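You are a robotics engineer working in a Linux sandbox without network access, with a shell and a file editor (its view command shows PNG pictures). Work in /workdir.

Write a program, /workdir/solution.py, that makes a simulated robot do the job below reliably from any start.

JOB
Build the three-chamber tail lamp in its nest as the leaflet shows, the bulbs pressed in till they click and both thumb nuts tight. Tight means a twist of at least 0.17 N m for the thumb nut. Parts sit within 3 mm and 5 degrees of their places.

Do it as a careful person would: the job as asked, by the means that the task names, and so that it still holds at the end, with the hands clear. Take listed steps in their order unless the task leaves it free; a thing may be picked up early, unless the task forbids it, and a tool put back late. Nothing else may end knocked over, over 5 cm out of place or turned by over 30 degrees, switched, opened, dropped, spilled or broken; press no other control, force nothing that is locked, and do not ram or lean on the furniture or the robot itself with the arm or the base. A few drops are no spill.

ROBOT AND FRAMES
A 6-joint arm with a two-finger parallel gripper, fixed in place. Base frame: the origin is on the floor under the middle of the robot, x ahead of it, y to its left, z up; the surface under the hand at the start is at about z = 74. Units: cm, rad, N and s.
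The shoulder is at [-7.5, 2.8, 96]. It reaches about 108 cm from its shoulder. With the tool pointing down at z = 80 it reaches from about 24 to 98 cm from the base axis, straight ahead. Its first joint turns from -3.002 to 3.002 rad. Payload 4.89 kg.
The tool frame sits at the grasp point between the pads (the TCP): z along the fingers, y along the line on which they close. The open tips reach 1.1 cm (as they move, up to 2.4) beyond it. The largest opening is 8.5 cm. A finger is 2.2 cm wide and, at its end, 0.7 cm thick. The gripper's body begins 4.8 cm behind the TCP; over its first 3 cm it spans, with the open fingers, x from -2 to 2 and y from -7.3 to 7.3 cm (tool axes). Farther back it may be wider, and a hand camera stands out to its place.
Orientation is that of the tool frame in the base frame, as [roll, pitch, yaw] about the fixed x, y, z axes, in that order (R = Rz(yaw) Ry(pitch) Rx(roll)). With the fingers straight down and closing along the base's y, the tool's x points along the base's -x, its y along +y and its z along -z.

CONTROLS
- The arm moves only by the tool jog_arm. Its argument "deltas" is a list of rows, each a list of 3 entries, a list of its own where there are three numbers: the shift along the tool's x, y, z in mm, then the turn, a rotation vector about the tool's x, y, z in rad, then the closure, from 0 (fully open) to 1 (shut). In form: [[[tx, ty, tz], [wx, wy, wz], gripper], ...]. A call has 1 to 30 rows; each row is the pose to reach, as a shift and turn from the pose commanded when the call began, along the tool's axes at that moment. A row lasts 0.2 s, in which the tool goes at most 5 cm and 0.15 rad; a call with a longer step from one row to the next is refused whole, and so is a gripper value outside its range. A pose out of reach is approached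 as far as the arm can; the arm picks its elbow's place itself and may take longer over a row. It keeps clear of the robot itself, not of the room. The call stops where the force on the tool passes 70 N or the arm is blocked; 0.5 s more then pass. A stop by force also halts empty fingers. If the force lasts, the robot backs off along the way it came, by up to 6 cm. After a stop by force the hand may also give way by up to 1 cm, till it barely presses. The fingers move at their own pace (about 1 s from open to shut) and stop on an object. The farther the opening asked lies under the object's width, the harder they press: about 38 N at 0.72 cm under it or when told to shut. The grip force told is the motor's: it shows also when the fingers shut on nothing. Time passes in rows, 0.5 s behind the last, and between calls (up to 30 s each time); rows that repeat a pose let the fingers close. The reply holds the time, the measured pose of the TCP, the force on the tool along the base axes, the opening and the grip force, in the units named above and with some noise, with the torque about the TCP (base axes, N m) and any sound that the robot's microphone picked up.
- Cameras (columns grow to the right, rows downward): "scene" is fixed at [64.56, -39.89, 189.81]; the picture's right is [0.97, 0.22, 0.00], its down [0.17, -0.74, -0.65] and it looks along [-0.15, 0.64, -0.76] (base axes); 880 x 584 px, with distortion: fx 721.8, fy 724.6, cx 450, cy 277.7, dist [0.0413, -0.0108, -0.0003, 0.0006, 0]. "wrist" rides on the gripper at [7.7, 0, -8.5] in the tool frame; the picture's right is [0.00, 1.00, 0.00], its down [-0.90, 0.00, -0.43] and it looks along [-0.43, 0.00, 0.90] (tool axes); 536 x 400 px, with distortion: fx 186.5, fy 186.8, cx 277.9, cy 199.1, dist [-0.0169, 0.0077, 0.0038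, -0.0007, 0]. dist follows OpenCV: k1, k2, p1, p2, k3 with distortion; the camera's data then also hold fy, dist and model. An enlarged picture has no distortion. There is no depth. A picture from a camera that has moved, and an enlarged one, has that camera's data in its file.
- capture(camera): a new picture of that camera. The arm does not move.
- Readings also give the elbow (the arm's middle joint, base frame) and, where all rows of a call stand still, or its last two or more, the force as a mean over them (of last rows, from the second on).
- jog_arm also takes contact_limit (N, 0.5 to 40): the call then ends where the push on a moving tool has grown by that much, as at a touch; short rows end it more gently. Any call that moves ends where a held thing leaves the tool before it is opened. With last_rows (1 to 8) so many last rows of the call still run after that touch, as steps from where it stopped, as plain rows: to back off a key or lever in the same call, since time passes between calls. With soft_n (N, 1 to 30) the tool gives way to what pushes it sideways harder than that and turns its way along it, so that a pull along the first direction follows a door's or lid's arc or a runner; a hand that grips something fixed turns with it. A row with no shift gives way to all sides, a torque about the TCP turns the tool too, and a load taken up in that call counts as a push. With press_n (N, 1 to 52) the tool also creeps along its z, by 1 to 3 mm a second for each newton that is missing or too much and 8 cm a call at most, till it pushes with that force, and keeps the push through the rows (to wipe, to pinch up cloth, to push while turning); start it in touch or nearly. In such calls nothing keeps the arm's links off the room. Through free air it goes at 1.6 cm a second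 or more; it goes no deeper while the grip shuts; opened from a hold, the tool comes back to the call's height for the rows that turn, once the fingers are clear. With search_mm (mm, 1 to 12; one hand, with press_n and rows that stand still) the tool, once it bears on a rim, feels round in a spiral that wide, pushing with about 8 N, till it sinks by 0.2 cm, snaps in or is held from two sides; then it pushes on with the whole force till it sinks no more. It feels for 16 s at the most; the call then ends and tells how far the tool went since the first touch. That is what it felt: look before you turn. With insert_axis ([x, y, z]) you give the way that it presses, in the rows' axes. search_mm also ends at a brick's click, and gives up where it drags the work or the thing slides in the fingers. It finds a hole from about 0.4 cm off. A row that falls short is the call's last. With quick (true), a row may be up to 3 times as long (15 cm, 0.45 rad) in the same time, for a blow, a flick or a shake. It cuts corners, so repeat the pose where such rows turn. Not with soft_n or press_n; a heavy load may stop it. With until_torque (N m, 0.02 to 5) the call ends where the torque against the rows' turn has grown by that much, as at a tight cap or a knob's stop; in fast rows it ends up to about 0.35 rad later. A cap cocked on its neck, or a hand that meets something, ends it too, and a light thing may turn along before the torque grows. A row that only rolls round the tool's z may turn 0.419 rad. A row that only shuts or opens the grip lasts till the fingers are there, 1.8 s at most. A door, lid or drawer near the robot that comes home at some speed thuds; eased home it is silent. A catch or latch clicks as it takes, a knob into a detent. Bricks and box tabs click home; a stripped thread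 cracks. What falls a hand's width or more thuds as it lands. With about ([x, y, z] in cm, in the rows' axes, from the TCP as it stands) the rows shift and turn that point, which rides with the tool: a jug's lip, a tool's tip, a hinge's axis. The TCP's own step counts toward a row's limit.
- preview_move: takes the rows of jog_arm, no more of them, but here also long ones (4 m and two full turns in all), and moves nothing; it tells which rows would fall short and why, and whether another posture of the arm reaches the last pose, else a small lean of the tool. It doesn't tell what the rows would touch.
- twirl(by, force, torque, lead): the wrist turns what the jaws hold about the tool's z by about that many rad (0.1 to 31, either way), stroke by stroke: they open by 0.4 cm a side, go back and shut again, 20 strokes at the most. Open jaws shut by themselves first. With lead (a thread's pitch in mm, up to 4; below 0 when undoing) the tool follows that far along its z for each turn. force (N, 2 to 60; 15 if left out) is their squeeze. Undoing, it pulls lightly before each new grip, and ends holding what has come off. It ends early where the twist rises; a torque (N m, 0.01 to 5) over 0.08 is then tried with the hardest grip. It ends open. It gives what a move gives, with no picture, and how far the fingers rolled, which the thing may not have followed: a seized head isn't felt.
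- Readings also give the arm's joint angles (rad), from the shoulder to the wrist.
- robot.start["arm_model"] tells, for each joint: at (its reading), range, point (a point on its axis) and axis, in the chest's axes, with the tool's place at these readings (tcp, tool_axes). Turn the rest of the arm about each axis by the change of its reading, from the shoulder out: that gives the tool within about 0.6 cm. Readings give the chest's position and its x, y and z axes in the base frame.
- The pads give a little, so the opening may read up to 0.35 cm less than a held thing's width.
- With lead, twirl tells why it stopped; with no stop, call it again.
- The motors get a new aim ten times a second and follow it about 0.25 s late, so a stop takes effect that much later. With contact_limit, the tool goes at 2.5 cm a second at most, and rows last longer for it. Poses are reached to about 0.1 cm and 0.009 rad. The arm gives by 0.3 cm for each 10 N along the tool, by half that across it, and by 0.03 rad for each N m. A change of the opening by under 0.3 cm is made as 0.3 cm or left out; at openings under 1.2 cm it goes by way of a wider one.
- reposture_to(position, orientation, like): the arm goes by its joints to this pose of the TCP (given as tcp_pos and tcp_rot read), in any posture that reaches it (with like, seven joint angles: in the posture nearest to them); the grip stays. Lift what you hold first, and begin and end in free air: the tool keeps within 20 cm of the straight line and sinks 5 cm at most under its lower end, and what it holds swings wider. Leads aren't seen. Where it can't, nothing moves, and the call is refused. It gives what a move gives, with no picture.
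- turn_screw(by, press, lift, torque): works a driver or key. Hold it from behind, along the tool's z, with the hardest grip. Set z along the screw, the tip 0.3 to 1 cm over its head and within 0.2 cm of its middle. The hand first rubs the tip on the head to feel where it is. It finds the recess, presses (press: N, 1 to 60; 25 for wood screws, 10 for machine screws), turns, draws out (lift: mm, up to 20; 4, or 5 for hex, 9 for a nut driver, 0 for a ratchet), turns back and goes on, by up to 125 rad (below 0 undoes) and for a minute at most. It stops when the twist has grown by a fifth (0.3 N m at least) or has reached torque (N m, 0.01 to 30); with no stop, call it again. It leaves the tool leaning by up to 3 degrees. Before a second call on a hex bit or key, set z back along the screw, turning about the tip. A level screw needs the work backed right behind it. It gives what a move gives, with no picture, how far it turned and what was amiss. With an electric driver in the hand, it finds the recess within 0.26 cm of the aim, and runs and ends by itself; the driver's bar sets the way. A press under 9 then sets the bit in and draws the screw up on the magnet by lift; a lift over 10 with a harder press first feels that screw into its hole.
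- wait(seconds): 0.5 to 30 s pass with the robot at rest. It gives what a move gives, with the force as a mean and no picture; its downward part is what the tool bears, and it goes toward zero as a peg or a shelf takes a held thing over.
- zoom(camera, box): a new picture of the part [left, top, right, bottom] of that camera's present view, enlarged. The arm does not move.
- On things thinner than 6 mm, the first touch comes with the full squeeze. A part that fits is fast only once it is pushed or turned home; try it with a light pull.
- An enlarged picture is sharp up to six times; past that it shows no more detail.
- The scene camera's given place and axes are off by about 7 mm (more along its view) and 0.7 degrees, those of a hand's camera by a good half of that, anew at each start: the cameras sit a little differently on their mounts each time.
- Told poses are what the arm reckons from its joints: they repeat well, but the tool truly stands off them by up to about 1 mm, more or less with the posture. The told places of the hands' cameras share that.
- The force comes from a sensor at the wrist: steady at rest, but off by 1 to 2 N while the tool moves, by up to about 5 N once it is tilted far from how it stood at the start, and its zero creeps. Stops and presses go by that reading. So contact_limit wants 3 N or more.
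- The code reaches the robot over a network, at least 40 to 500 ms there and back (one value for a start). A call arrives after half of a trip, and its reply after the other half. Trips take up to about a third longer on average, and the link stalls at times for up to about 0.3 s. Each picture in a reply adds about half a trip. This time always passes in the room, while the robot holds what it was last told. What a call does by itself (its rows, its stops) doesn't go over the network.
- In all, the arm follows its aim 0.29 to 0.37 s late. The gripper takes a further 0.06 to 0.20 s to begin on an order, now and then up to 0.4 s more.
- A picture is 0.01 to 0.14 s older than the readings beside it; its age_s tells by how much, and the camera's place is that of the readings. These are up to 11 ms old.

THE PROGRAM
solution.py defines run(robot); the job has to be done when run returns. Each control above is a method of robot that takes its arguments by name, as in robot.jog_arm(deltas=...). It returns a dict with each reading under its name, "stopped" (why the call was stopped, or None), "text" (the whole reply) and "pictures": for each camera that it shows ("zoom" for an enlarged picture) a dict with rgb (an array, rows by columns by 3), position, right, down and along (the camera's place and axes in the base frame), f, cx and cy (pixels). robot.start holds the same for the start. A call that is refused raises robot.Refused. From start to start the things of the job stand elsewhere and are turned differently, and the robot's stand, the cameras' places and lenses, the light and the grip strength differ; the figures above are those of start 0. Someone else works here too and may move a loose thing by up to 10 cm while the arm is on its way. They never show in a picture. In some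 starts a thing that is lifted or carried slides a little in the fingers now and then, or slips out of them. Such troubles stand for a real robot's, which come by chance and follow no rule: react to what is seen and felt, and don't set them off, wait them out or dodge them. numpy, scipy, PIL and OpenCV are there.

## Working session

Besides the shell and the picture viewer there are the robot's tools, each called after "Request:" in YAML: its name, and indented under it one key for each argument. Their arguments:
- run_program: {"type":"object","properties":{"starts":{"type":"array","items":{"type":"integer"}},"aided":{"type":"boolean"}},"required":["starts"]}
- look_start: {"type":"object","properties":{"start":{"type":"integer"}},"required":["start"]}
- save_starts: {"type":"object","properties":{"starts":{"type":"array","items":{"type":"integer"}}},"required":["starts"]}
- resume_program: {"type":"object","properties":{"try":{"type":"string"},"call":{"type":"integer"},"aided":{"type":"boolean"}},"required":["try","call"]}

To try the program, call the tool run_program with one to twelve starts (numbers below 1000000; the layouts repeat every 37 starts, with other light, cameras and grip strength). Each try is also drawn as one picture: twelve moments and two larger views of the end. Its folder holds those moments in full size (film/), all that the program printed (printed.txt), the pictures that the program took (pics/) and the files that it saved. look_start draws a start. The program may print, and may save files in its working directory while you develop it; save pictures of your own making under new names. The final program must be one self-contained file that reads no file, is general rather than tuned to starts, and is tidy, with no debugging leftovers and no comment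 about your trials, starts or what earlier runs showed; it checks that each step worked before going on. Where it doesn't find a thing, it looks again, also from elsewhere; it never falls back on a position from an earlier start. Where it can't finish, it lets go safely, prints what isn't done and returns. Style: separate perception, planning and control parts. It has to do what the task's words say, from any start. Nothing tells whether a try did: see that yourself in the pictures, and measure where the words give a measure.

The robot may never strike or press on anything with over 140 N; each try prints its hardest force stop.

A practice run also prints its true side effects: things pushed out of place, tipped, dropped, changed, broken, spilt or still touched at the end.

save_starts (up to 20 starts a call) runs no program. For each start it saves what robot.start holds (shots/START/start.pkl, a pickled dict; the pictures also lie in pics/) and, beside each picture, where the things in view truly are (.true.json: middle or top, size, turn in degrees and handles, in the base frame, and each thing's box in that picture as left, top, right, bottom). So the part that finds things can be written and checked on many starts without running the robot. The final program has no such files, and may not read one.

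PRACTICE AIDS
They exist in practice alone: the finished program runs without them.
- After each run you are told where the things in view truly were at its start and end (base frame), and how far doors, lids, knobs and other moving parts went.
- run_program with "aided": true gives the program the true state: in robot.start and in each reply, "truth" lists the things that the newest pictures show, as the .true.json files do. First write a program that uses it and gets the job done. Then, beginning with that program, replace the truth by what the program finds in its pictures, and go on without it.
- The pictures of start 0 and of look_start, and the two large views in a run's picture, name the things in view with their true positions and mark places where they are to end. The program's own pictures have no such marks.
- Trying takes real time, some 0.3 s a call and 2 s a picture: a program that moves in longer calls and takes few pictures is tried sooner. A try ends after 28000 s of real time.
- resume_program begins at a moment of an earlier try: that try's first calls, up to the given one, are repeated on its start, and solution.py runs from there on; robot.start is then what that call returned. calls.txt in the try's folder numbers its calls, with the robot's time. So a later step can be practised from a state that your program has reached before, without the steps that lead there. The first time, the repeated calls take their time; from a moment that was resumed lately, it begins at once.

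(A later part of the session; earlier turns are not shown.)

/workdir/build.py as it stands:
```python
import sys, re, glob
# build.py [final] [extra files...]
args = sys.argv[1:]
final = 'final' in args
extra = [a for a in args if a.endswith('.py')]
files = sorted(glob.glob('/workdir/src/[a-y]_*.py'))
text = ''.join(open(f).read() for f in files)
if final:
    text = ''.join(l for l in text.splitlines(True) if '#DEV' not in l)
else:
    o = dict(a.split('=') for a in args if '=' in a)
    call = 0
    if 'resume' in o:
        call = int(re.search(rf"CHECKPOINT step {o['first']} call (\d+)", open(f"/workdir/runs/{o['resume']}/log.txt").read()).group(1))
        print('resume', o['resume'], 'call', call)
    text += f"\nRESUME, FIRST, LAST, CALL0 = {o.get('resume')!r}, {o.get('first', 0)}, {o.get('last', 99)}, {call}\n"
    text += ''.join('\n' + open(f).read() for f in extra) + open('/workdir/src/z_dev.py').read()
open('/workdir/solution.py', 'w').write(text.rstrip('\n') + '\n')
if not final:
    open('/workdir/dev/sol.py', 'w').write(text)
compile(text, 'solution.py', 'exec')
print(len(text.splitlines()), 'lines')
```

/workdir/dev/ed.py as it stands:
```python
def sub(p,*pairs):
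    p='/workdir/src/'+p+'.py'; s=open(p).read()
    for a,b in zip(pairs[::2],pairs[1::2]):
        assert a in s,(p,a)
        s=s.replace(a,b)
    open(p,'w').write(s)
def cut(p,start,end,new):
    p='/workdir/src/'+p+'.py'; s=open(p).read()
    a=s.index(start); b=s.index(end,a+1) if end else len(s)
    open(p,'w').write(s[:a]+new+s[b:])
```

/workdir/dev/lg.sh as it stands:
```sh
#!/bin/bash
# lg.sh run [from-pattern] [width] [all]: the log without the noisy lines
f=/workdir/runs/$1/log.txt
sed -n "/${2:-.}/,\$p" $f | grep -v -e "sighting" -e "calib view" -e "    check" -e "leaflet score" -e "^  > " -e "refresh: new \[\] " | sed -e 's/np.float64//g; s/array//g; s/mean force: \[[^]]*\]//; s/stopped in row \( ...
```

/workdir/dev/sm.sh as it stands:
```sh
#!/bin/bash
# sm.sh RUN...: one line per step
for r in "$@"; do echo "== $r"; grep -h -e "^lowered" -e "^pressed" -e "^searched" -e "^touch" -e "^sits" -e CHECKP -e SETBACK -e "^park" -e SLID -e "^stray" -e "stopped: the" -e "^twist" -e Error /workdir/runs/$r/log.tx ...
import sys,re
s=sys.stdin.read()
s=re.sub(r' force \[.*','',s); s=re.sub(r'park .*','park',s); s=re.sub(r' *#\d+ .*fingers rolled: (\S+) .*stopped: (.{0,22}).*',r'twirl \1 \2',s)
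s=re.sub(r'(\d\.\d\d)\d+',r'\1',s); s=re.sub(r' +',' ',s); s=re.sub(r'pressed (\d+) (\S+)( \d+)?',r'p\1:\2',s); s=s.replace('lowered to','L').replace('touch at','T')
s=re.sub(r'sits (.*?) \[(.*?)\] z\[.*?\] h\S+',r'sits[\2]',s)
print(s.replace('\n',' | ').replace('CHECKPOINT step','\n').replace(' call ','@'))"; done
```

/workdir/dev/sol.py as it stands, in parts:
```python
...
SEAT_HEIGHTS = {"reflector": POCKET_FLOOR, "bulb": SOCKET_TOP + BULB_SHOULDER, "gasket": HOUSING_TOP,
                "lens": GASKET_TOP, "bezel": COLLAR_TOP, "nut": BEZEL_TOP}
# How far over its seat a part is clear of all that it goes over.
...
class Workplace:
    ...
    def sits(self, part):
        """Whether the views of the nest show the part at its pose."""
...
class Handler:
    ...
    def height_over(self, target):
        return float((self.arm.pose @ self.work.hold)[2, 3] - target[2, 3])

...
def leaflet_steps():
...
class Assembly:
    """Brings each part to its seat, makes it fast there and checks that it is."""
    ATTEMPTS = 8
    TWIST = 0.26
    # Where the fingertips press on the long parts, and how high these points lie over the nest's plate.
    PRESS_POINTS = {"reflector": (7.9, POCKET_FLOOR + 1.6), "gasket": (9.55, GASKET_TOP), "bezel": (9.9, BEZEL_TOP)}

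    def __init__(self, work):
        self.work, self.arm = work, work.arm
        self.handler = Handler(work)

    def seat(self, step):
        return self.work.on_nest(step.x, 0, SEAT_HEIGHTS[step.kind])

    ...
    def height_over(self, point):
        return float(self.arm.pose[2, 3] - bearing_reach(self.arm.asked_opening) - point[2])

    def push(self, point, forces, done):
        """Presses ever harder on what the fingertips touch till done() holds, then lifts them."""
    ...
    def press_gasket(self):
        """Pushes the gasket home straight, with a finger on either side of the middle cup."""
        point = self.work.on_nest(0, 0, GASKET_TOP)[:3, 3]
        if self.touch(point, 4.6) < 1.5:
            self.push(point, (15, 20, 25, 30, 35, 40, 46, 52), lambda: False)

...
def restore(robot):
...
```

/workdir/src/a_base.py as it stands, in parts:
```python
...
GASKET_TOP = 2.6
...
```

Request:
resume_program:
  try: "019_start2"
  call: 228

```text
start 2: the program ran to its end; ended at 515 s after 45 calls; force stops 0; side effects: none; picture: runs/021_start2/film.png
truly, at the start (base frame, cm): triple reflector middle [24.0, 55.7, 74.8], turned 93.0 degrees; lamp gasket middle [23.1, 76.6, 75.6], turned 47.0 degrees; lamp bezel middle [58.6, 37.9, 75.8], turned 52.0 degrees; orange lens middle [89.1, 28.9, 75.8], turned 40.0 degrees; red lens middle [78.2, 13.2, 75.8], turned -52.0 degrees; white lens middle [65.4, 30.0, 75.8], turned 149.0 degrees; orange wedge bulb middle [42.2, 67.7, 75.0], turned 118.0 degrees; clear wedge bulb middle [35.7, 77.9, 75.0], turned -61.0 degrees; clear wedge bulb middle [32.5, 66.4, 75.0], turned 119.0 degrees; thumb nut middle [39.5, 37.9, 74.8], turned -172.0 degrees; thumb nut middle [67.0,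 19.3, 74.8], turned 89.0 degrees; yellow parts rest middle [23.1, 76.6, 74.7], turned -43.0 degrees; bulb rack middle [18.0, 83.8, 75.0], turned -45.0 degrees
truly, at the end (base frame, cm): triple reflector middle [45.1, 52.3, 77.7], turned -45.0 degrees; lamp gasket middle [45.1, 52.3, 77.4], turned -45.0 degrees; lamp bezel middle [58.6, 37.9, 75.8], turned 52.0 degrees; orange lens middle [89.1, 28.9, 75.8], turned 40.0 degrees; red lens middle [78.2, 13.2, 75.8], turned -52.0 degrees; white lens middle [65.4, 30.0, 75.8], turned 149.0 degrees; orange wedge bulb middle [40.9, 56.6, 78.7], turned -45.0 degrees; clear wedge bulb middle [49.4, 48.1, 78.7], turned 135.0 degrees; clear wedge bulb middle [45.2, 52.3, 78.7], turned -44.0 degrees; thumb nut middle [39.5, 37.9, 74.8], turned -172.0 degrees; thumb nut middle [67.0, 19.3, 74.8], turned 89.0 degrees; blue parts rest middle [58.6, 37.9, 74.7], turned -38.0 degrees; lamp housing middle [45.2, 52.3, 77.5], turned -45.0 degrees; leaflet middle [71.4, 64.3, 87.3], turned -54.0 degrees
```

```bash
cd /workdir && dev/sm.sh 021_start2; dev/lg.sh 021_start2 "^lowered" 220 all | head -50
```

```text
== 021_start2

 4@229 | L 1.22 | p12:0.98 | p20:-0.01 | T 0.04 | p15:0.02 | p20:0.01 | p25:0.00 | p30:-0.00 | p35:-0.01 | p40:-0.02 | p46:-0.03 | p52:-0.07 | sits[-0.06 -0.10 -0.00] 0.78 0.11 | 
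 5@272 | 
lowered to 1.22 force [-0.2 0.8 -0.3] [-0.12, -0.01, 0.01]
 #245 t463.6 jog_a8 {'press_n': 12} [45.38, 52.34, 80.12] F [0.3, -1.6, 10.4] T [-0.04, 0.09, 0.03] w 5.6 17.5 
pressed 12 0.98
 #246 t465.9 jog_a8 {'press_n': 20} [45.37, 52.28, 79.13] F [-0.3, -2.1, 17.6] T [-0.15, 0.13, 0.06] w 5.6 17.4 
pressed 20 -0.01
 #247 t467.1 jog_a2 [45.35, 52.25, 79.13] F [1.2, 2.0, 4.1] T [-0.05, -0.05, 0.06] w 5.6 17.0
 #248 t468.2 jog_a2 [45.32, 52.24, 79.14] F [2.6, 0.7, 3.1] T [-0.06, -0.05, 0.03] w 5.6 17.5
 #249 t469.8 jog_a3 [45.29, 52.24, 79.1] F [-0.1, 0.8, 0.2] T [-0.12, -0.01, 0.02] w 6.33 0.1 
 #250 t471.7 jog_a6 [45.29, 52.23, 83.59] F [0.4, 1.1, -0.4] T [-0.15, 0.07, 0.0] w 6.33 0.0
 #251 t475.3 jog_a14 [45.33, 52.36, 83.14] F [-0.2, 0.1, 0.6] T [-0.02, -0.01, 0.01] w 4.64 0.1
 #252 t476.6 jog_a3 [45.33, 52.36, 83.14] F [-0.4, 0.0, 0.6] T [0.0, -0.05, 0.01] w 4.64 0.1 
 #253 t477.8 jog_a2 [45.25, 52.35, 82.64] F [0.2, 0.4, 0.4] T [-0.05, 0.04, 0.02] w 4.64 0.2
 #254 t483.6 jog_a29 {'cl': 4} [45.27, 52.36, 79.71] F [0.3, 0.2, 1.0] T [-0.02, -0.01, 0.02] w 4.64 0.0 TOUCH
touch at 0.046
 #255 t486.0 jog_a8 {'press_n': 15} [45.35, 52.36, 79.69] F [-3.3, -2.1, 13.9] T [-0.15, -0.01, -0.01] w 4.67 2.2 
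pressed 15 0.026 0
 #256 t488.3 jog_a8 {'press_n': 20} [45.35, 52.38, 79.68] F [-1.8, -1.8, 20.1] T [-0.21, 0.04, 0.01] w 4.71 3.1 
pressed 20 0.016 0
 #257 t490.7 jog_a8 {'press_n': 25} [45.36, 52.38, 79.67] F [-2.8, -1.6, 26.5] T [-0.19, 0.1, 0.02] w 4.77 5.4 
pressed 25 0.006 0
 #258 t493.0 jog_a8 {'press_n': 30} [45.36, 52.39, 79.66] F [-0.8, -1.0, 30.2] T [-0.24, 0.12, -0.01] w 4.81 7.2 
pressed 30 -0.004 0
 #259 t495.3 jog_a8 {'press_n': 35} [45.37, 52.38, 79.65] F [-1.6, -1.8, 34.6] T [-0.22, 0.15, 0.0] w 4.85 8.5 
pressed 35 -0.014 0
 #260 t497.7 jog_a8 {'press_n': 40} [45.33, 52.41, 79.64] F [-0.5, -0.9, 38.7] T [-0.32, 0.07, -0.01] w 4.88 9.4 
pressed 40 -0.024 0
 #261 t500.0 jog_a8 {'press_n': 46} [45.29, 52.45, 79.63] F [-0.2, -0.3, 46.5] T [-0.45, 0.04, 0.0] w 4.96 12.7 
pressed 46 -0.034 0
 #262 t502.4 jog_a8 {'press_n': 52} [45.38, 52.35, 79.59] F [-0.2, -0.1, 53.2] T [-0.25, 0.34, 0.0] w 5.0 14.8 
pressed 52 -0.074 0
 #263 t503.5 jog_a2 [45.28, 52.31, 79.68] F [5.3, 5.8, 13.0] T [-0.07, 0.03, 0.01] w 4.67 2.1
 #264 t505.1 jog_a2 [45.11, 52.22, 79.74] F [0.7, 0.8, 1.0] T [-0.07, 0.04, 0.0] w 4.64 0.2 stopped in row 2: the held thing left the tool; the commanded pose is now the measured one
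 #265 t506.5 jog_a3 [45.08, 52.21, 82.75] F [0.5, 1.1, 0.1] T [-0.14, 0.07, 0.0] w 4.64 0.2
 #266 t508.9 jog_a8 [35.0, 58.56, 96.07] F [0.1, 0.0, -0.1] T [0.02, 0.03, -0.01] w 8.51 0.0
 #268 t511.1 jog_a7 [49.57, 56.45, 95.82] F [0.9, 0.4, 0.2] T [-0.07, 0.11, 0.0] w 8.51 0.1
 #270 t513.4 jog_a7 [51.42, 41.9, 96.48] F [-0.5, 1.2, 0.5] T [-0.18, -0.03, -0.03] w 8.51 0.1
sits gasket [-0.064 -0.107 -0.003] z[-0.003 0.001 1. ] h0.02 0.78 0.11
 #272 t514.7 wait0 {'seconds': 0.5} [51.41, 41.91, 96.46] F [-0.5, 1.1, 0.6] T [-0.16, -0.04, -0.03] w 8.51 0.0 
CHECKPOINT step 5 call 272
```

```bash
cd /workdir && cat > dev/x_gasket.py <<'EOF'
def run(robot):
    work = restore(robot)
    job = Assembly(work)
    step = leaflet_steps()[4]
    part = [t for t in work.things if t.kind == "gasket"][0]
    part.pose, part.fitted, step.part = job.seat(step), True, part
    job.press_gasket()
    work.sits(part)
EOF
python3 build.py dev/x_gasket.py resume=019_start2 first=4 last=4; grep -n " 25[0-3]\b" runs/020_start2/calls.txt | head
```

```text
resume 019_start2 call 228
2110 lines
136:136 251.0 s jog_arm
137:137 253.0 s jog_arm
138:138 253.0 s zoom
```

Request:
resume_program:
  try: "020_start2"
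  call: 252

```text
start 2: the program ran to its end; ended at 516 s after 21 calls; force stops 0; side effects: none; picture: runs/022_start2/film.png
truly, at the start (base frame, cm): triple reflector middle [24.0, 55.7, 74.8], turned 93.0 degrees; lamp gasket middle [23.1, 76.6, 75.6], turned 47.0 degrees; lamp bezel middle [58.6, 37.9, 75.8], turned 52.0 degrees; orange lens middle [89.1, 28.9, 75.8], turned 40.0 degrees; red lens middle [78.2, 13.2, 75.8], turned -52.0 degrees; white lens middle [65.4, 30.0, 75.8], turned 149.0 degrees; orange wedge bulb middle [42.2, 67.7, 75.0], turned 118.0 degrees; clear wedge bulb middle [35.7, 77.9, 75.0], turned -61.0 degrees; clear wedge bulb middle [32.5, 66.4, 75.0], turned 119.0 degrees; thumb nut middle [39.5, 37.9, 74.8], turned -172.0 degrees; thumb nut middle [67.0, 19.3, 74.8], turned 89.0 degrees; yellow parts rest middle [23.1, 76.6, 74.7], turned -43.0 degrees; bulb rack middle [18.0, 83.8, 75.0], turned -45.0 degrees
truly, at the end (base frame, cm): triple reflector middle [45.1, 52.3, 77.7], turned -45.0 degrees; lamp gasket middle [45.1, 52.3, 77.4], turned -45.0 degrees; lamp bezel middle [58.6, 37.9, 75.8], turned 52.0 degrees; orange lens middle [89.1, 28.9, 75.8], turned 40.0 degrees; red lens middle [78.2, 13.2, 75.8], turned -52.0 degrees; white lens middle [65.4, 30.0, 75.8], turned 149.0 degrees; orange wedge bulb middle [41.0, 56.5, 78.7], turned -45.0 degrees; clear wedge bulb middle [49.4, 48.1, 78.7], turned 135.0 degrees; clear wedge bulb middle [45.2, 52.3, 78.7], turned -44.0 degrees; thumb nut middle [39.5, 37.9, 74.8], turned -172.0 degrees; thumb nut middle [67.0, 19.3, 74.8], turned 89.0 degrees; blue parts rest middle [58.6, 37.9, 74.7], turned -38.0 degrees; lamp housing middle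 [45.2, 52.3, 77.5], turned -45.0 degrees; leaflet middle [71.4, 64.3, 87.3], turned -54.0 degrees
```

```bash
cd /workdir && dev/lg.sh 022_start2 . 220 all | head -50
```

```text
 #229 t477.6 jog_a14 [45.31, 52.34, 83.15] F [0.1, 0.8, 0.4] T [-0.11, 0.02, 0.0] w 4.64 0.0
 #230 t478.9 jog_a3 [45.31, 52.34, 83.15] F [0.2, 0.7, 0.8] T [-0.09, 0.03, 0.0] w 4.64 0.1 
 #231 t480.1 jog_a2 [45.33, 52.33, 82.65] F [0.4, 0.4, 0.1] T [-0.06, 0.07, 0.02] w 4.64 0.0
 #232 t485.6 jog_a30 {'cl': 4} [45.32, 52.35, 80.03] F [0.5, 1.2, 0.7] T [-0.1, 0.09, 0.02] w 4.64 0.1 TOUCH
touch at 0.366
 #233 t487.9 jog_a8 {'press_n': 15} [45.31, 52.41, 79.7] F [-1.3, -1.3, 13.9] T [-0.23, 0.27, 0.03] w 4.67 2.3 
pressed 15 0.036 0
 #234 t490.3 jog_a8 {'press_n': 20} [45.32, 52.4, 79.69] F [0.3, 1.0, 19.7] T [-0.22, 0.3, 0.02] w 4.71 3.7 
pressed 20 0.026 0
 #235 t492.7 jog_a8 {'press_n': 25} [45.34, 52.38, 79.68] F [-0.8, 0.6, 24.6] T [-0.25, 0.38, 0.03] w 4.77 5.3 
pressed 25 0.016 0
 #236 t495.2 jog_a8 {'press_n': 30} [45.3, 52.42, 79.67] F [0.2, 1.1, 30.6] T [-0.35, 0.33, 0.03] w 4.81 7.8 
pressed 30 0.006 0
 #237 t497.5 jog_a8 {'press_n': 35} [45.32, 52.4, 79.66] F [-0.9, 0.2, 34.7] T [-0.33, 0.37, 0.02] w 4.85 8.8 
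pressed 35 -0.004 0
 #238 t499.9 jog_a8 {'press_n': 40} [45.34, 52.37, 79.65] F [0.8, 1.9, 40.5] T [-0.28, 0.46, 0.03] w 4.88 10.9 
pressed 40 -0.014 0
 #239 t502.2 jog_a8 {'press_n': 46} [45.37, 52.34, 79.63] F [-0.1, 1.2, 45.2] T [-0.32, 0.5, 0.05] w 4.92 11.9 
pressed 46 -0.034 0
 #240 t504.5 jog_a8 {'press_n': 52} [45.32, 52.38, 79.61] F [-1.9, -0.3, 53.5] T [-0.46, 0.43, -0.02] w 5.0 15.0 
pressed 52 -0.054 0
 #241 t505.7 jog_a2 [45.3, 52.31, 79.69] F [4.6, 4.6, 13.3] T [-0.09, 0.15, 0.0] w 4.67 2.6
 #242 t507.2 jog_a2 [45.12, 52.23, 79.75] F [0.7, 0.9, 0.5] T [-0.12, 0.06, 0.0] w 4.64 0.0 stopped in row 2: the held thing left the tool; the commanded pose is now the measured one
 #243 t508.6 jog_a3 [45.13, 52.24, 82.7] F [0.2, 0.3, -0.5] T [-0.07, 0.03, 0.0] w 4.64 0.1
 #244 t511.0 jog_a8 [34.95, 58.48, 96.14] F [1.3, -0.2, 0.8] T [0.01, 0.21, 0.07] w 8.51 0.0
 #246 t513.3 jog_a7 [49.55, 56.56, 95.9] F [-0.5, 1.2, 0.3] T [-0.19, -0.09, 0.04] w 8.51 0.1
 #248 t515.6 jog_a7 [51.4, 41.88, 96.55] F [0.3, 0.3, 0.7] T [-0.07, 0.09, 0.02] w 8.51 0.0
sits gasket [-0.07 -0.07 -0. ] z[-0.002 0.002 1. ] h-0.05 0.76 0.08
```

```bash
cd /workdir && cat > /tmp/e1.py <<'EOF'
import sys; sys.path.insert(0,'/workdir/dev')
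from ed import *
sub('h_build', "self.push(point, (15, 20, 25, 30, 35, 40, 46, 52), lambda: False)", "self.push(point, (15, 25, 35, 45, 52), lambda: self.height_over(point) < 0.1)",
 ''', "gasket": (9.55, GASKET_TOP), "bezel"''', ''', "bezel"''')
EOF
python3 /tmp/e1.py; python3 build.py resume=021_start2 first=5
```

```text
resume 021_start2 call 272
2101 lines
```

Request:
resume_program:
  try: "021_start2"
  call: 272

```text
start 2: the program ran to its end; ended at 1337 s after 256 calls; force stops 0; side effects: none; picture: runs/023_start2/film.png
truly, at the start (base frame, cm): triple reflector middle [24.0, 55.7, 74.8], turned 93.0 degrees; lamp gasket middle [23.1, 76.6, 75.6], turned 47.0 degrees; lamp bezel middle [58.6, 37.9, 75.8], turned 52.0 degrees; orange lens middle [89.1, 28.9, 75.8], turned 40.0 degrees; red lens middle [78.2, 13.2, 75.8], turned -52.0 degrees; white lens middle [65.4, 30.0, 75.8], turned 149.0 degrees; orange wedge bulb middle [42.2, 67.7, 75.0], turned 118.0 degrees; clear wedge bulb middle [35.7, 77.9, 75.0], turned -61.0 degrees; clear wedge bulb middle [32.5, 66.4, 75.0], turned 119.0 degrees; thumb nut middle [39.5, 37.9, 74.8], turned -172.0 degrees; thumb nut middle [67.0, 19.3, 74.8], turned 89.0 degrees; yellow parts rest middle [23.1, 76.6, 74.7], turned -43.0 degrees; bulb rack middle [18.0, 83.8, 75.0], turned -45.0 degrees
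truly, at the end (base frame, cm): lamp gasket middle [45.3, 52.4, 77.4], turned -45.0 degrees; lamp bezel middle [45.2, 52.3, 78.3], turned -45.0 degrees; orange lens middle [41.0, 56.6, 79.4], turned 65.0 degrees; red lens middle [45.3, 52.4, 79.4], turned -48.0 degrees; white lens middle [49.5, 48.2, 79.4], turned 133.0 degrees; thumb nut middle [36.9, 60.7, 79.6], turned -168.0 degrees; thumb nut middle [53.5, 44.0, 79.6], turned 102.0 degrees; blue parts rest middle [58.6, 37.9, 74.7], turned -38.0 degrees; lamp housing middle [45.2, 52.4, 77.5], turned -45.0 degrees; leaflet middle [71.4, 64.3, 87.3], turned -54.0 degrees
orange lens at -6 cm: it does not go into its seat
```

```bash
cd /workdir; dev/sm.sh 023_start2; dev/lg.sh 023_start2 "CHECKPOINT step 9" 260 all | grep -v -E "jog_a[0-9]+ \[.*w [0-9.]+ [0-9.-]+ ?$" | head -90
```

```text
== 023_start2

 5@273 | L 0.04 | searched 0.00 [ 0.02 -0.21] | SETBACK orange lens at -6 cm it does not go into its seat | L 0.03 | searched -0.03 [0.21 0.02] | sits[0.21 0.05 0.03] 0.84 0.22 | 
 6@306 | L -0.00 | sits[-0.06 0.00 0.02] 0.83 0.06 | 
 7@330 | L 0.05 | searched -0.00 [-0.18 -0.09] | sits[-0.17 -0.08 0.05] 0.81 0.22 | 
 8@356 | L 2.70 | searched 1.04 [0.11 0.17] | L 1.03 | searched -0.01 [ 0.09 -0.09] | sits[-0.01 -0.03 0.01] 0.74 0.06 | 
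 9@383 | L 0.58 | T 0.65 | twirl 0.12 the twist at the wrist | twist [0.0, 0.33, 0.16] -2.37 | twist [-0.03, 0.22, 0.27] -2.37 | twist [0.01, 0.32, 0.26] -2.38 | twist [0.0, 0.26, 0.27] -2.39 | twist [0.02, 0.23, 0.19] -2.40 | twist [-0.03, 0.4, 0.21] -2.41 | twist [-0.06, 0.18, 0.33] -2.42 | T 0.02 | 
 10@455 | L 0.57 | T 0.65 | twirl 0.14 the twist at the wrist | twist [-0.02, 0.23, 0.2] -2.36 | twist [0.01, 0.22, 0.07] -2.37 | twist [-0.01, 0.2, 0.23] -2.38 | twist [-0.12, 0.15, 0.32] -2.38 | T 0.03 | 
 100@527 | 
CHECKPOINT step 9 call 383
located nut [39.515 37.973 73.971] z[0. 0. 1.] h-40.02 1.0
pick nut [39.515 37.973 76.765] z[ 0. 0. -1.] h-150.00 open 3.7399999999999998 final True cost 0.0
pre-grasp [39.557 37.951 73.967] z[-0.004 0.003 1. ] h-41.79 0.8 moved [ 0.042 -0.021 -0.003]
 #391 t761.0 jog_a20 {'cl': 5} [39.5, 37.96, 76.75] F [0.4, 0.5, 0.6] T [-0.09, 0.04, 0.02] w 3.8 0.1
 held steady 0.89 [ 0.009 0.03 -0.005] [-0. 0.001 0. ]
 held loose 0.9 [ 0.068 0.03 -0.051] [0.001 0.025 0.002]
in hand nut 0.89 
 held steady 0.87 [ 0.007 0.004 -0.006] [ 0. 0.001 -0.001]
 held loose 0.91 [ 0.065 0.005 -0.056] [-0.001 0.021 -0.002]
in hand nut 0.87 
 #399 t777.0 jog_a20 {'cl': 4} [36.93, 60.64, 82.08] F [0.9, 0.8, 0.1] T [-0.23, 0.01, -0.02] w 2.36 21.1
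lowered to 0.585 force [0.9 0.8 0.1] [-0.23, 0.01, -0.02]
 #405 t789.5 jog_a29 {'cl': 4} [36.99, 60.72, 83.39] F [1.2, 0.6, 1.2] T [-0.04, 0.16, 0.0] w 0.0 35.6 TOUCH
touch at 0.653
 #409 t824.3 twirl0 {'by': 6.283185307179586, 'force': 15, 'torque': 0.26, 'lead': 1.0} [36.98, 60.7, 81.56] F [0.1, 0.6, 0.1] T [-0.08, 0.02, -0.01] w 3.51 0.1 fingers rolled: 6.283 strokes: 4
twirled [ 0.003 -0.025 -0.05 ] [ 0.01 0.002 -1. ]
 #412 t857.0 twirl0 {'by': 6.283185307179586, 'force': 15, 'torque': 0.26, 'lead': 1.0} [36.94, 60.73, 81.49] F [0.8, 0.2, 0.5] T [-0.03, 0.14, 0.0] w 3.51 0.0 fingers rolled: 6.283 strokes: 4
twirled [-0.037 0.005 -0.12 ] [-0. 0.005 -1. ]
 #415 t889.0 twirl0 {'by': 6.283185307179586, 'force': 15, 'torque': 0.26, 'lead': 1.0} [36.95, 60.76, 81.53] F [0.7, 0.3, -0.1] T [-0.05, 0.1, 0.01] w 3.51 0.0 fingers rolled: 6.283 strokes: 4
twirled [-0.027 0.035 -0.08 ] [ 0.011 0.002 -1. ]
 #418 t921.4 twirl0 {'by': 6.283185307179586, 'force': 15, 'torque': 0.26, 'lead': 1.0} [36.99, 60.7, 81.56] F [0.7, 0.9, 0.0] T [-0.14, 0.09, -0.01] w 3.51 0.1 fingers rolled: 6.283 strokes: 4
twirled [ 0.013 -0.025 -0.05 ] [-0. 0.003 -1. ]
 #421 t954.3 twirl0 {'by': 6.283185307179586, 'force': 15, 'torque': 0.26, 'lead': 1.0} [36.92, 60.71, 81.48] F [1.0, 0.8, 0.3] T [-0.13, 0.14, 0.0] w 3.51 0.1 fingers rolled: 6.283 strokes: 4
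twirled [-0.057 -0.015 -0.13 ] [-0.001 0.011 -1. ]
 #424 t986.9 twirl0 {'by': 6.283185307179586, 'force': 15, 'torque': 0.26, 'lead': 1.0} [37.02, 60.69, 81.55] F [0.7, 0.2, 0.2] T [-0.03, 0.1, 0.02] w 3.51 0.0 fingers rolled: 6.283 strokes: 4
twirled [ 0.043 -0.035 -0.06 ] [ 0.003 0. -1. ]
 #428 t1003.5 twirl0 {'by': 6.283185307179586, 'force': 15, 'torque': 0.26, 'lead': 1.0} [36.95, 60.66, 81.66] F [0.6, 0.5, 0.0] T [-0.08, 0.11, 0.0] w 3.51 0.0 fingers rolled: 0.122 strokes: 2 stopped: the twist at the wrist rose to the torque asked for
twirled [-0.027 -0.065 0.05 ] [ 0. -0.001 -1. ]
NUT tight call 429
twist [0.0, 0.33, 0.16] -2.37
twist [-0.03, 0.22, 0.27] -2.375
twist [0.01, 0.32, 0.26] -2.384
twist [0.0, 0.26, 0.27] -2.396
twist [0.02, 0.23, 0.19] -2.402
twist [-0.03, 0.4, 0.21] -2.412
twist [-0.06, 0.18, 0.33] -2.4239999999999995
 #447 t1033.7 jog_a29 {'cl': 4} [36.94, 60.74, 82.76] F [1.3, 0.8, 0.3] T [-0.11, 0.17, 0.01] w 0.0 34.3 TOUCH
touch at 0.023
 #455 t1042.8 wait0 {'seconds': 0.5} [51.66, 42.16, 96.76] F [1.2, 0.9, 0.2] T [-0.13, 0.19, 0.03] w 8.51 0.0 
CHECKPOINT step 10 call 455
located nut [67.005 19.33 73.991] z[-0. -0. 1.] h-48.55 1.0
pick nut [67.005 19.33 76.785] z[ 0. 0. -1.] h180.00 open 3.7399999999999998 final True cost 0.0
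pre-grasp [67.022 19.343 73.99 ] z[-0.001 -0.002 1. ] h-48.46 0.76 moved [ 0.017 0.013 -0.001]
 #463 t1055.8 jog_a19 {'cl': 5} [67.08, 19.33, 76.82] F [1.5, 0.5, 0.0] T [-0.1, 0.21, 0.01] w 3.76 0.0
 held steady 0.87 [-0.033 0.02 -0.003] [ 0.001 -0.001 -0.003]
 held loose 0.88 [ 0.007 0.015 -0.045] [ 0. 0.005 -0.002]
in hand nut 0.87 
 held steady 0.84 [0.001 0.003 0.001] [ 0.001 0. -0.004]
 held loose 0.84 [ 0.018 0.002 -0.013] [ 0. 0.006 -0.006]
in hand nut 0.84 
 #472 t1072.2 jog_a21 {'cl': 4} [53.66, 43.97, 82.12] F [1.8, -0.1, 0.5] T [-0.01, 0.06, 0.02] w 2.39 21.4
lowered to 0.579 force [ 1.8 -0.1 0.5] [-0.01, 0.06, 0.02]
 #478 t1085.2 jog_a30 {'cl': 4} [53.62, 44.0, 83.39] F [1.5, 0.7, 1.0] T [-0.09, 0.18, 0.01] w 0.0 34.6 TOUCH
touch at 0.653
 #483 t1120.9 twirl0 {'by': 6.283185307179586, 'force': 15, 'torque': 0.26, 'lead': 1.0} [53.57, 44.0, 81.56] F [1.1, 0.8, 0.6] T [-0.13, 0.15, 0.0] w 3.48 0.1 fingers rolled: 6.283 strokes: 4
twirled [-0.046 0.012 -0.05 ] [ 0. 0.005 -1. ]
 #487 t1154.4 twirl0 {'by': 6.283185307179586, 'force': 15, 'torque': 0.26, 'lead': 1.0} [53.52, 43.97, 81.52] F [1.2, 0.4, -0.3] T [-0.06, 0.15, -0.01] w 3.48 0.1 fingers rolled: 6.283 strokes: 4
twirled [-0.096 -0.018 -0.09 ] [-0.001 -0.002 -1. ]
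 #490 t1186.7 twirl0 {'by': 6.283185307179586, 'force': 15, 'torque': 0.26, 'lead': 1.0} [53.59, 44.0, 81.57] F [1.6, 0.8, -0.7] T [-0.12, 0.22, 0.0] w 3.48 0.0 fingers rolled: 6.283 strokes: 4
twirled [-0.026 0.012 -0.04 ] [-0.001 -0.002 -1. ]
 #493 t1219.6 twirl0 {'by': 6.283185307179586, 'force': 15, 'torque': 0.26, 'lead': 1.0} [53.6, 44.02, 81.47] F [1.1, 0.8, 0.5] T [-0.12, 0.16, -0.01] w 3.51 0.1 fingers rolled: 6.283 strokes: 4
twirled [-0.016 0.032 -0.14 ] [-0.003 0.003 -1. ]
 #496 t1251.6 twirl0 {'by': 6.283185307179586, 'force': 15, 'torque': 0.26, 'lead': 1.0} [53.54, 43.96, 81.58] F [1.4, 0.6, -0.6] T [-0.09, 0.2, 0.0] w 3.51 0.1 fingers rolled: 6.283 strokes: 4
twirled [-0.076 -0.028 -0.03 ] [ 0.003 0.01 -1. ]
 #499 t1283.9 twirl0 {'by': 6.283185307179586, 'force': 15, 'torque': 0.26, 'lead': 1.0} [53.56, 43.99, 81.47] F [0.7, 0.7, -0.5] T [-0.12, 0.1, 0.01] w 3.51 0.0 fingers rolled: 6.283 strokes: 4
twirled [-0.056 0.002 -0.14 ] [-0.002 -0.005 -1. ]
 #502 t1299.3 twirl0 {'by': 6.283185307179586, 'force': 15, 'torque': 0.26, 'lead': 1.0} [53.65, 44.03, 81.57] F [1.4, 0.2, -0.3] T [-0.03, 0.19, 0.01] w 3.51 0.1 fingers rolled: 0.14 strokes: 2 stopped: the twist at the wrist rose to the torque asked for
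twirled [ 0.034 0.042 -0.04 ] [-0.001 -0.002 -1. ]
NUT tight call 503
twist [-0.02, 0.23, 0.2] -2.367
twist [0.01, 0.22, 0.07] -2.37
twist [-0.01, 0.2, 0.23] -2.381
twist [-0.12, 0.15, 0.32] -2.387
 #519 t1327.5 jog_a29 {'cl': 4} [53.6, 44.02, 82.77] F [1.6, 0.8, 0.8] T [-0.1, 0.18, 0.03] w 0.0 35.3 TOUCH
touch at 0.033
 #527 t1337.3 wait0 {'seconds': 0.5} [51.73, 42.24, 96.7] F [1.7, 0.7, 0.1] T [-0.1, 0.25, 0.04] w 8.51 0.0 
CHECKPOINT step 100 call 527
```

View /workdir/runs/023_start2/film.png

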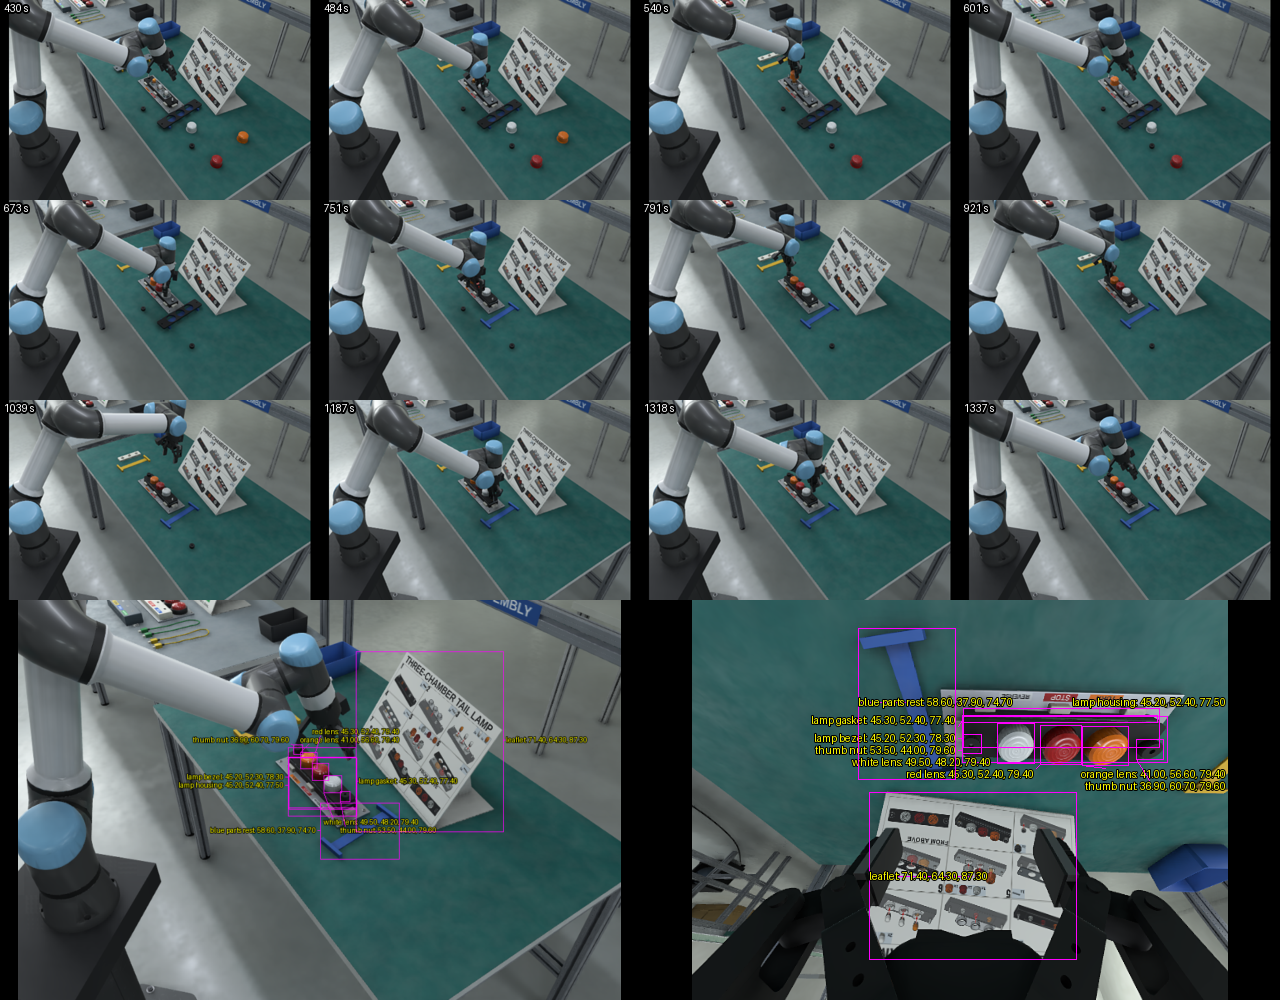

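```bash
cd /workdir && grep -B3 -A1 -H "left the tool" runs/*/log.txt | grep -v 02[12]_start2 | sed 's/runs\///; s/log.txt//; s/ T \[[^]]*\]//; s/  */ /g' | cut -c1-190 | head -60
```

```text
018_start1/- held loose 0.85 [-0.033 0.062 0.087] [-0.007 0.001 0.006]
018_start1/-in hand white lens 0.75 
018_start1/- > ov045_held_white_lens.jpg
018_start1/: #266 t537.3 jog_a17 [87.61, 24.37, 83.93] F [-0.1, -0.2, 0.4] w 3.99 0.0 stopped in row 7: the held thing left the tool; the commanded pose is now the measured one
018_start1/:SETBACK the move was stopped: stopped in row 7: the held thing left the tool; the commanded pose is now the measured one
018_start1/-Traceback (most recent call last):
--
018_start1/- ~~~~~~~~~~~~~~~^^^^^
018_start1/- File "solution.py", line 1266, in follow
018_start1/- raise Setback(f"the move was stopped: {stop}")
018_start1/:<run_path>.Setback: the move was stopped: stopped in row 7: the held thing left the tool; the commanded pose is now the measured one
018_start1/-
--
--
```

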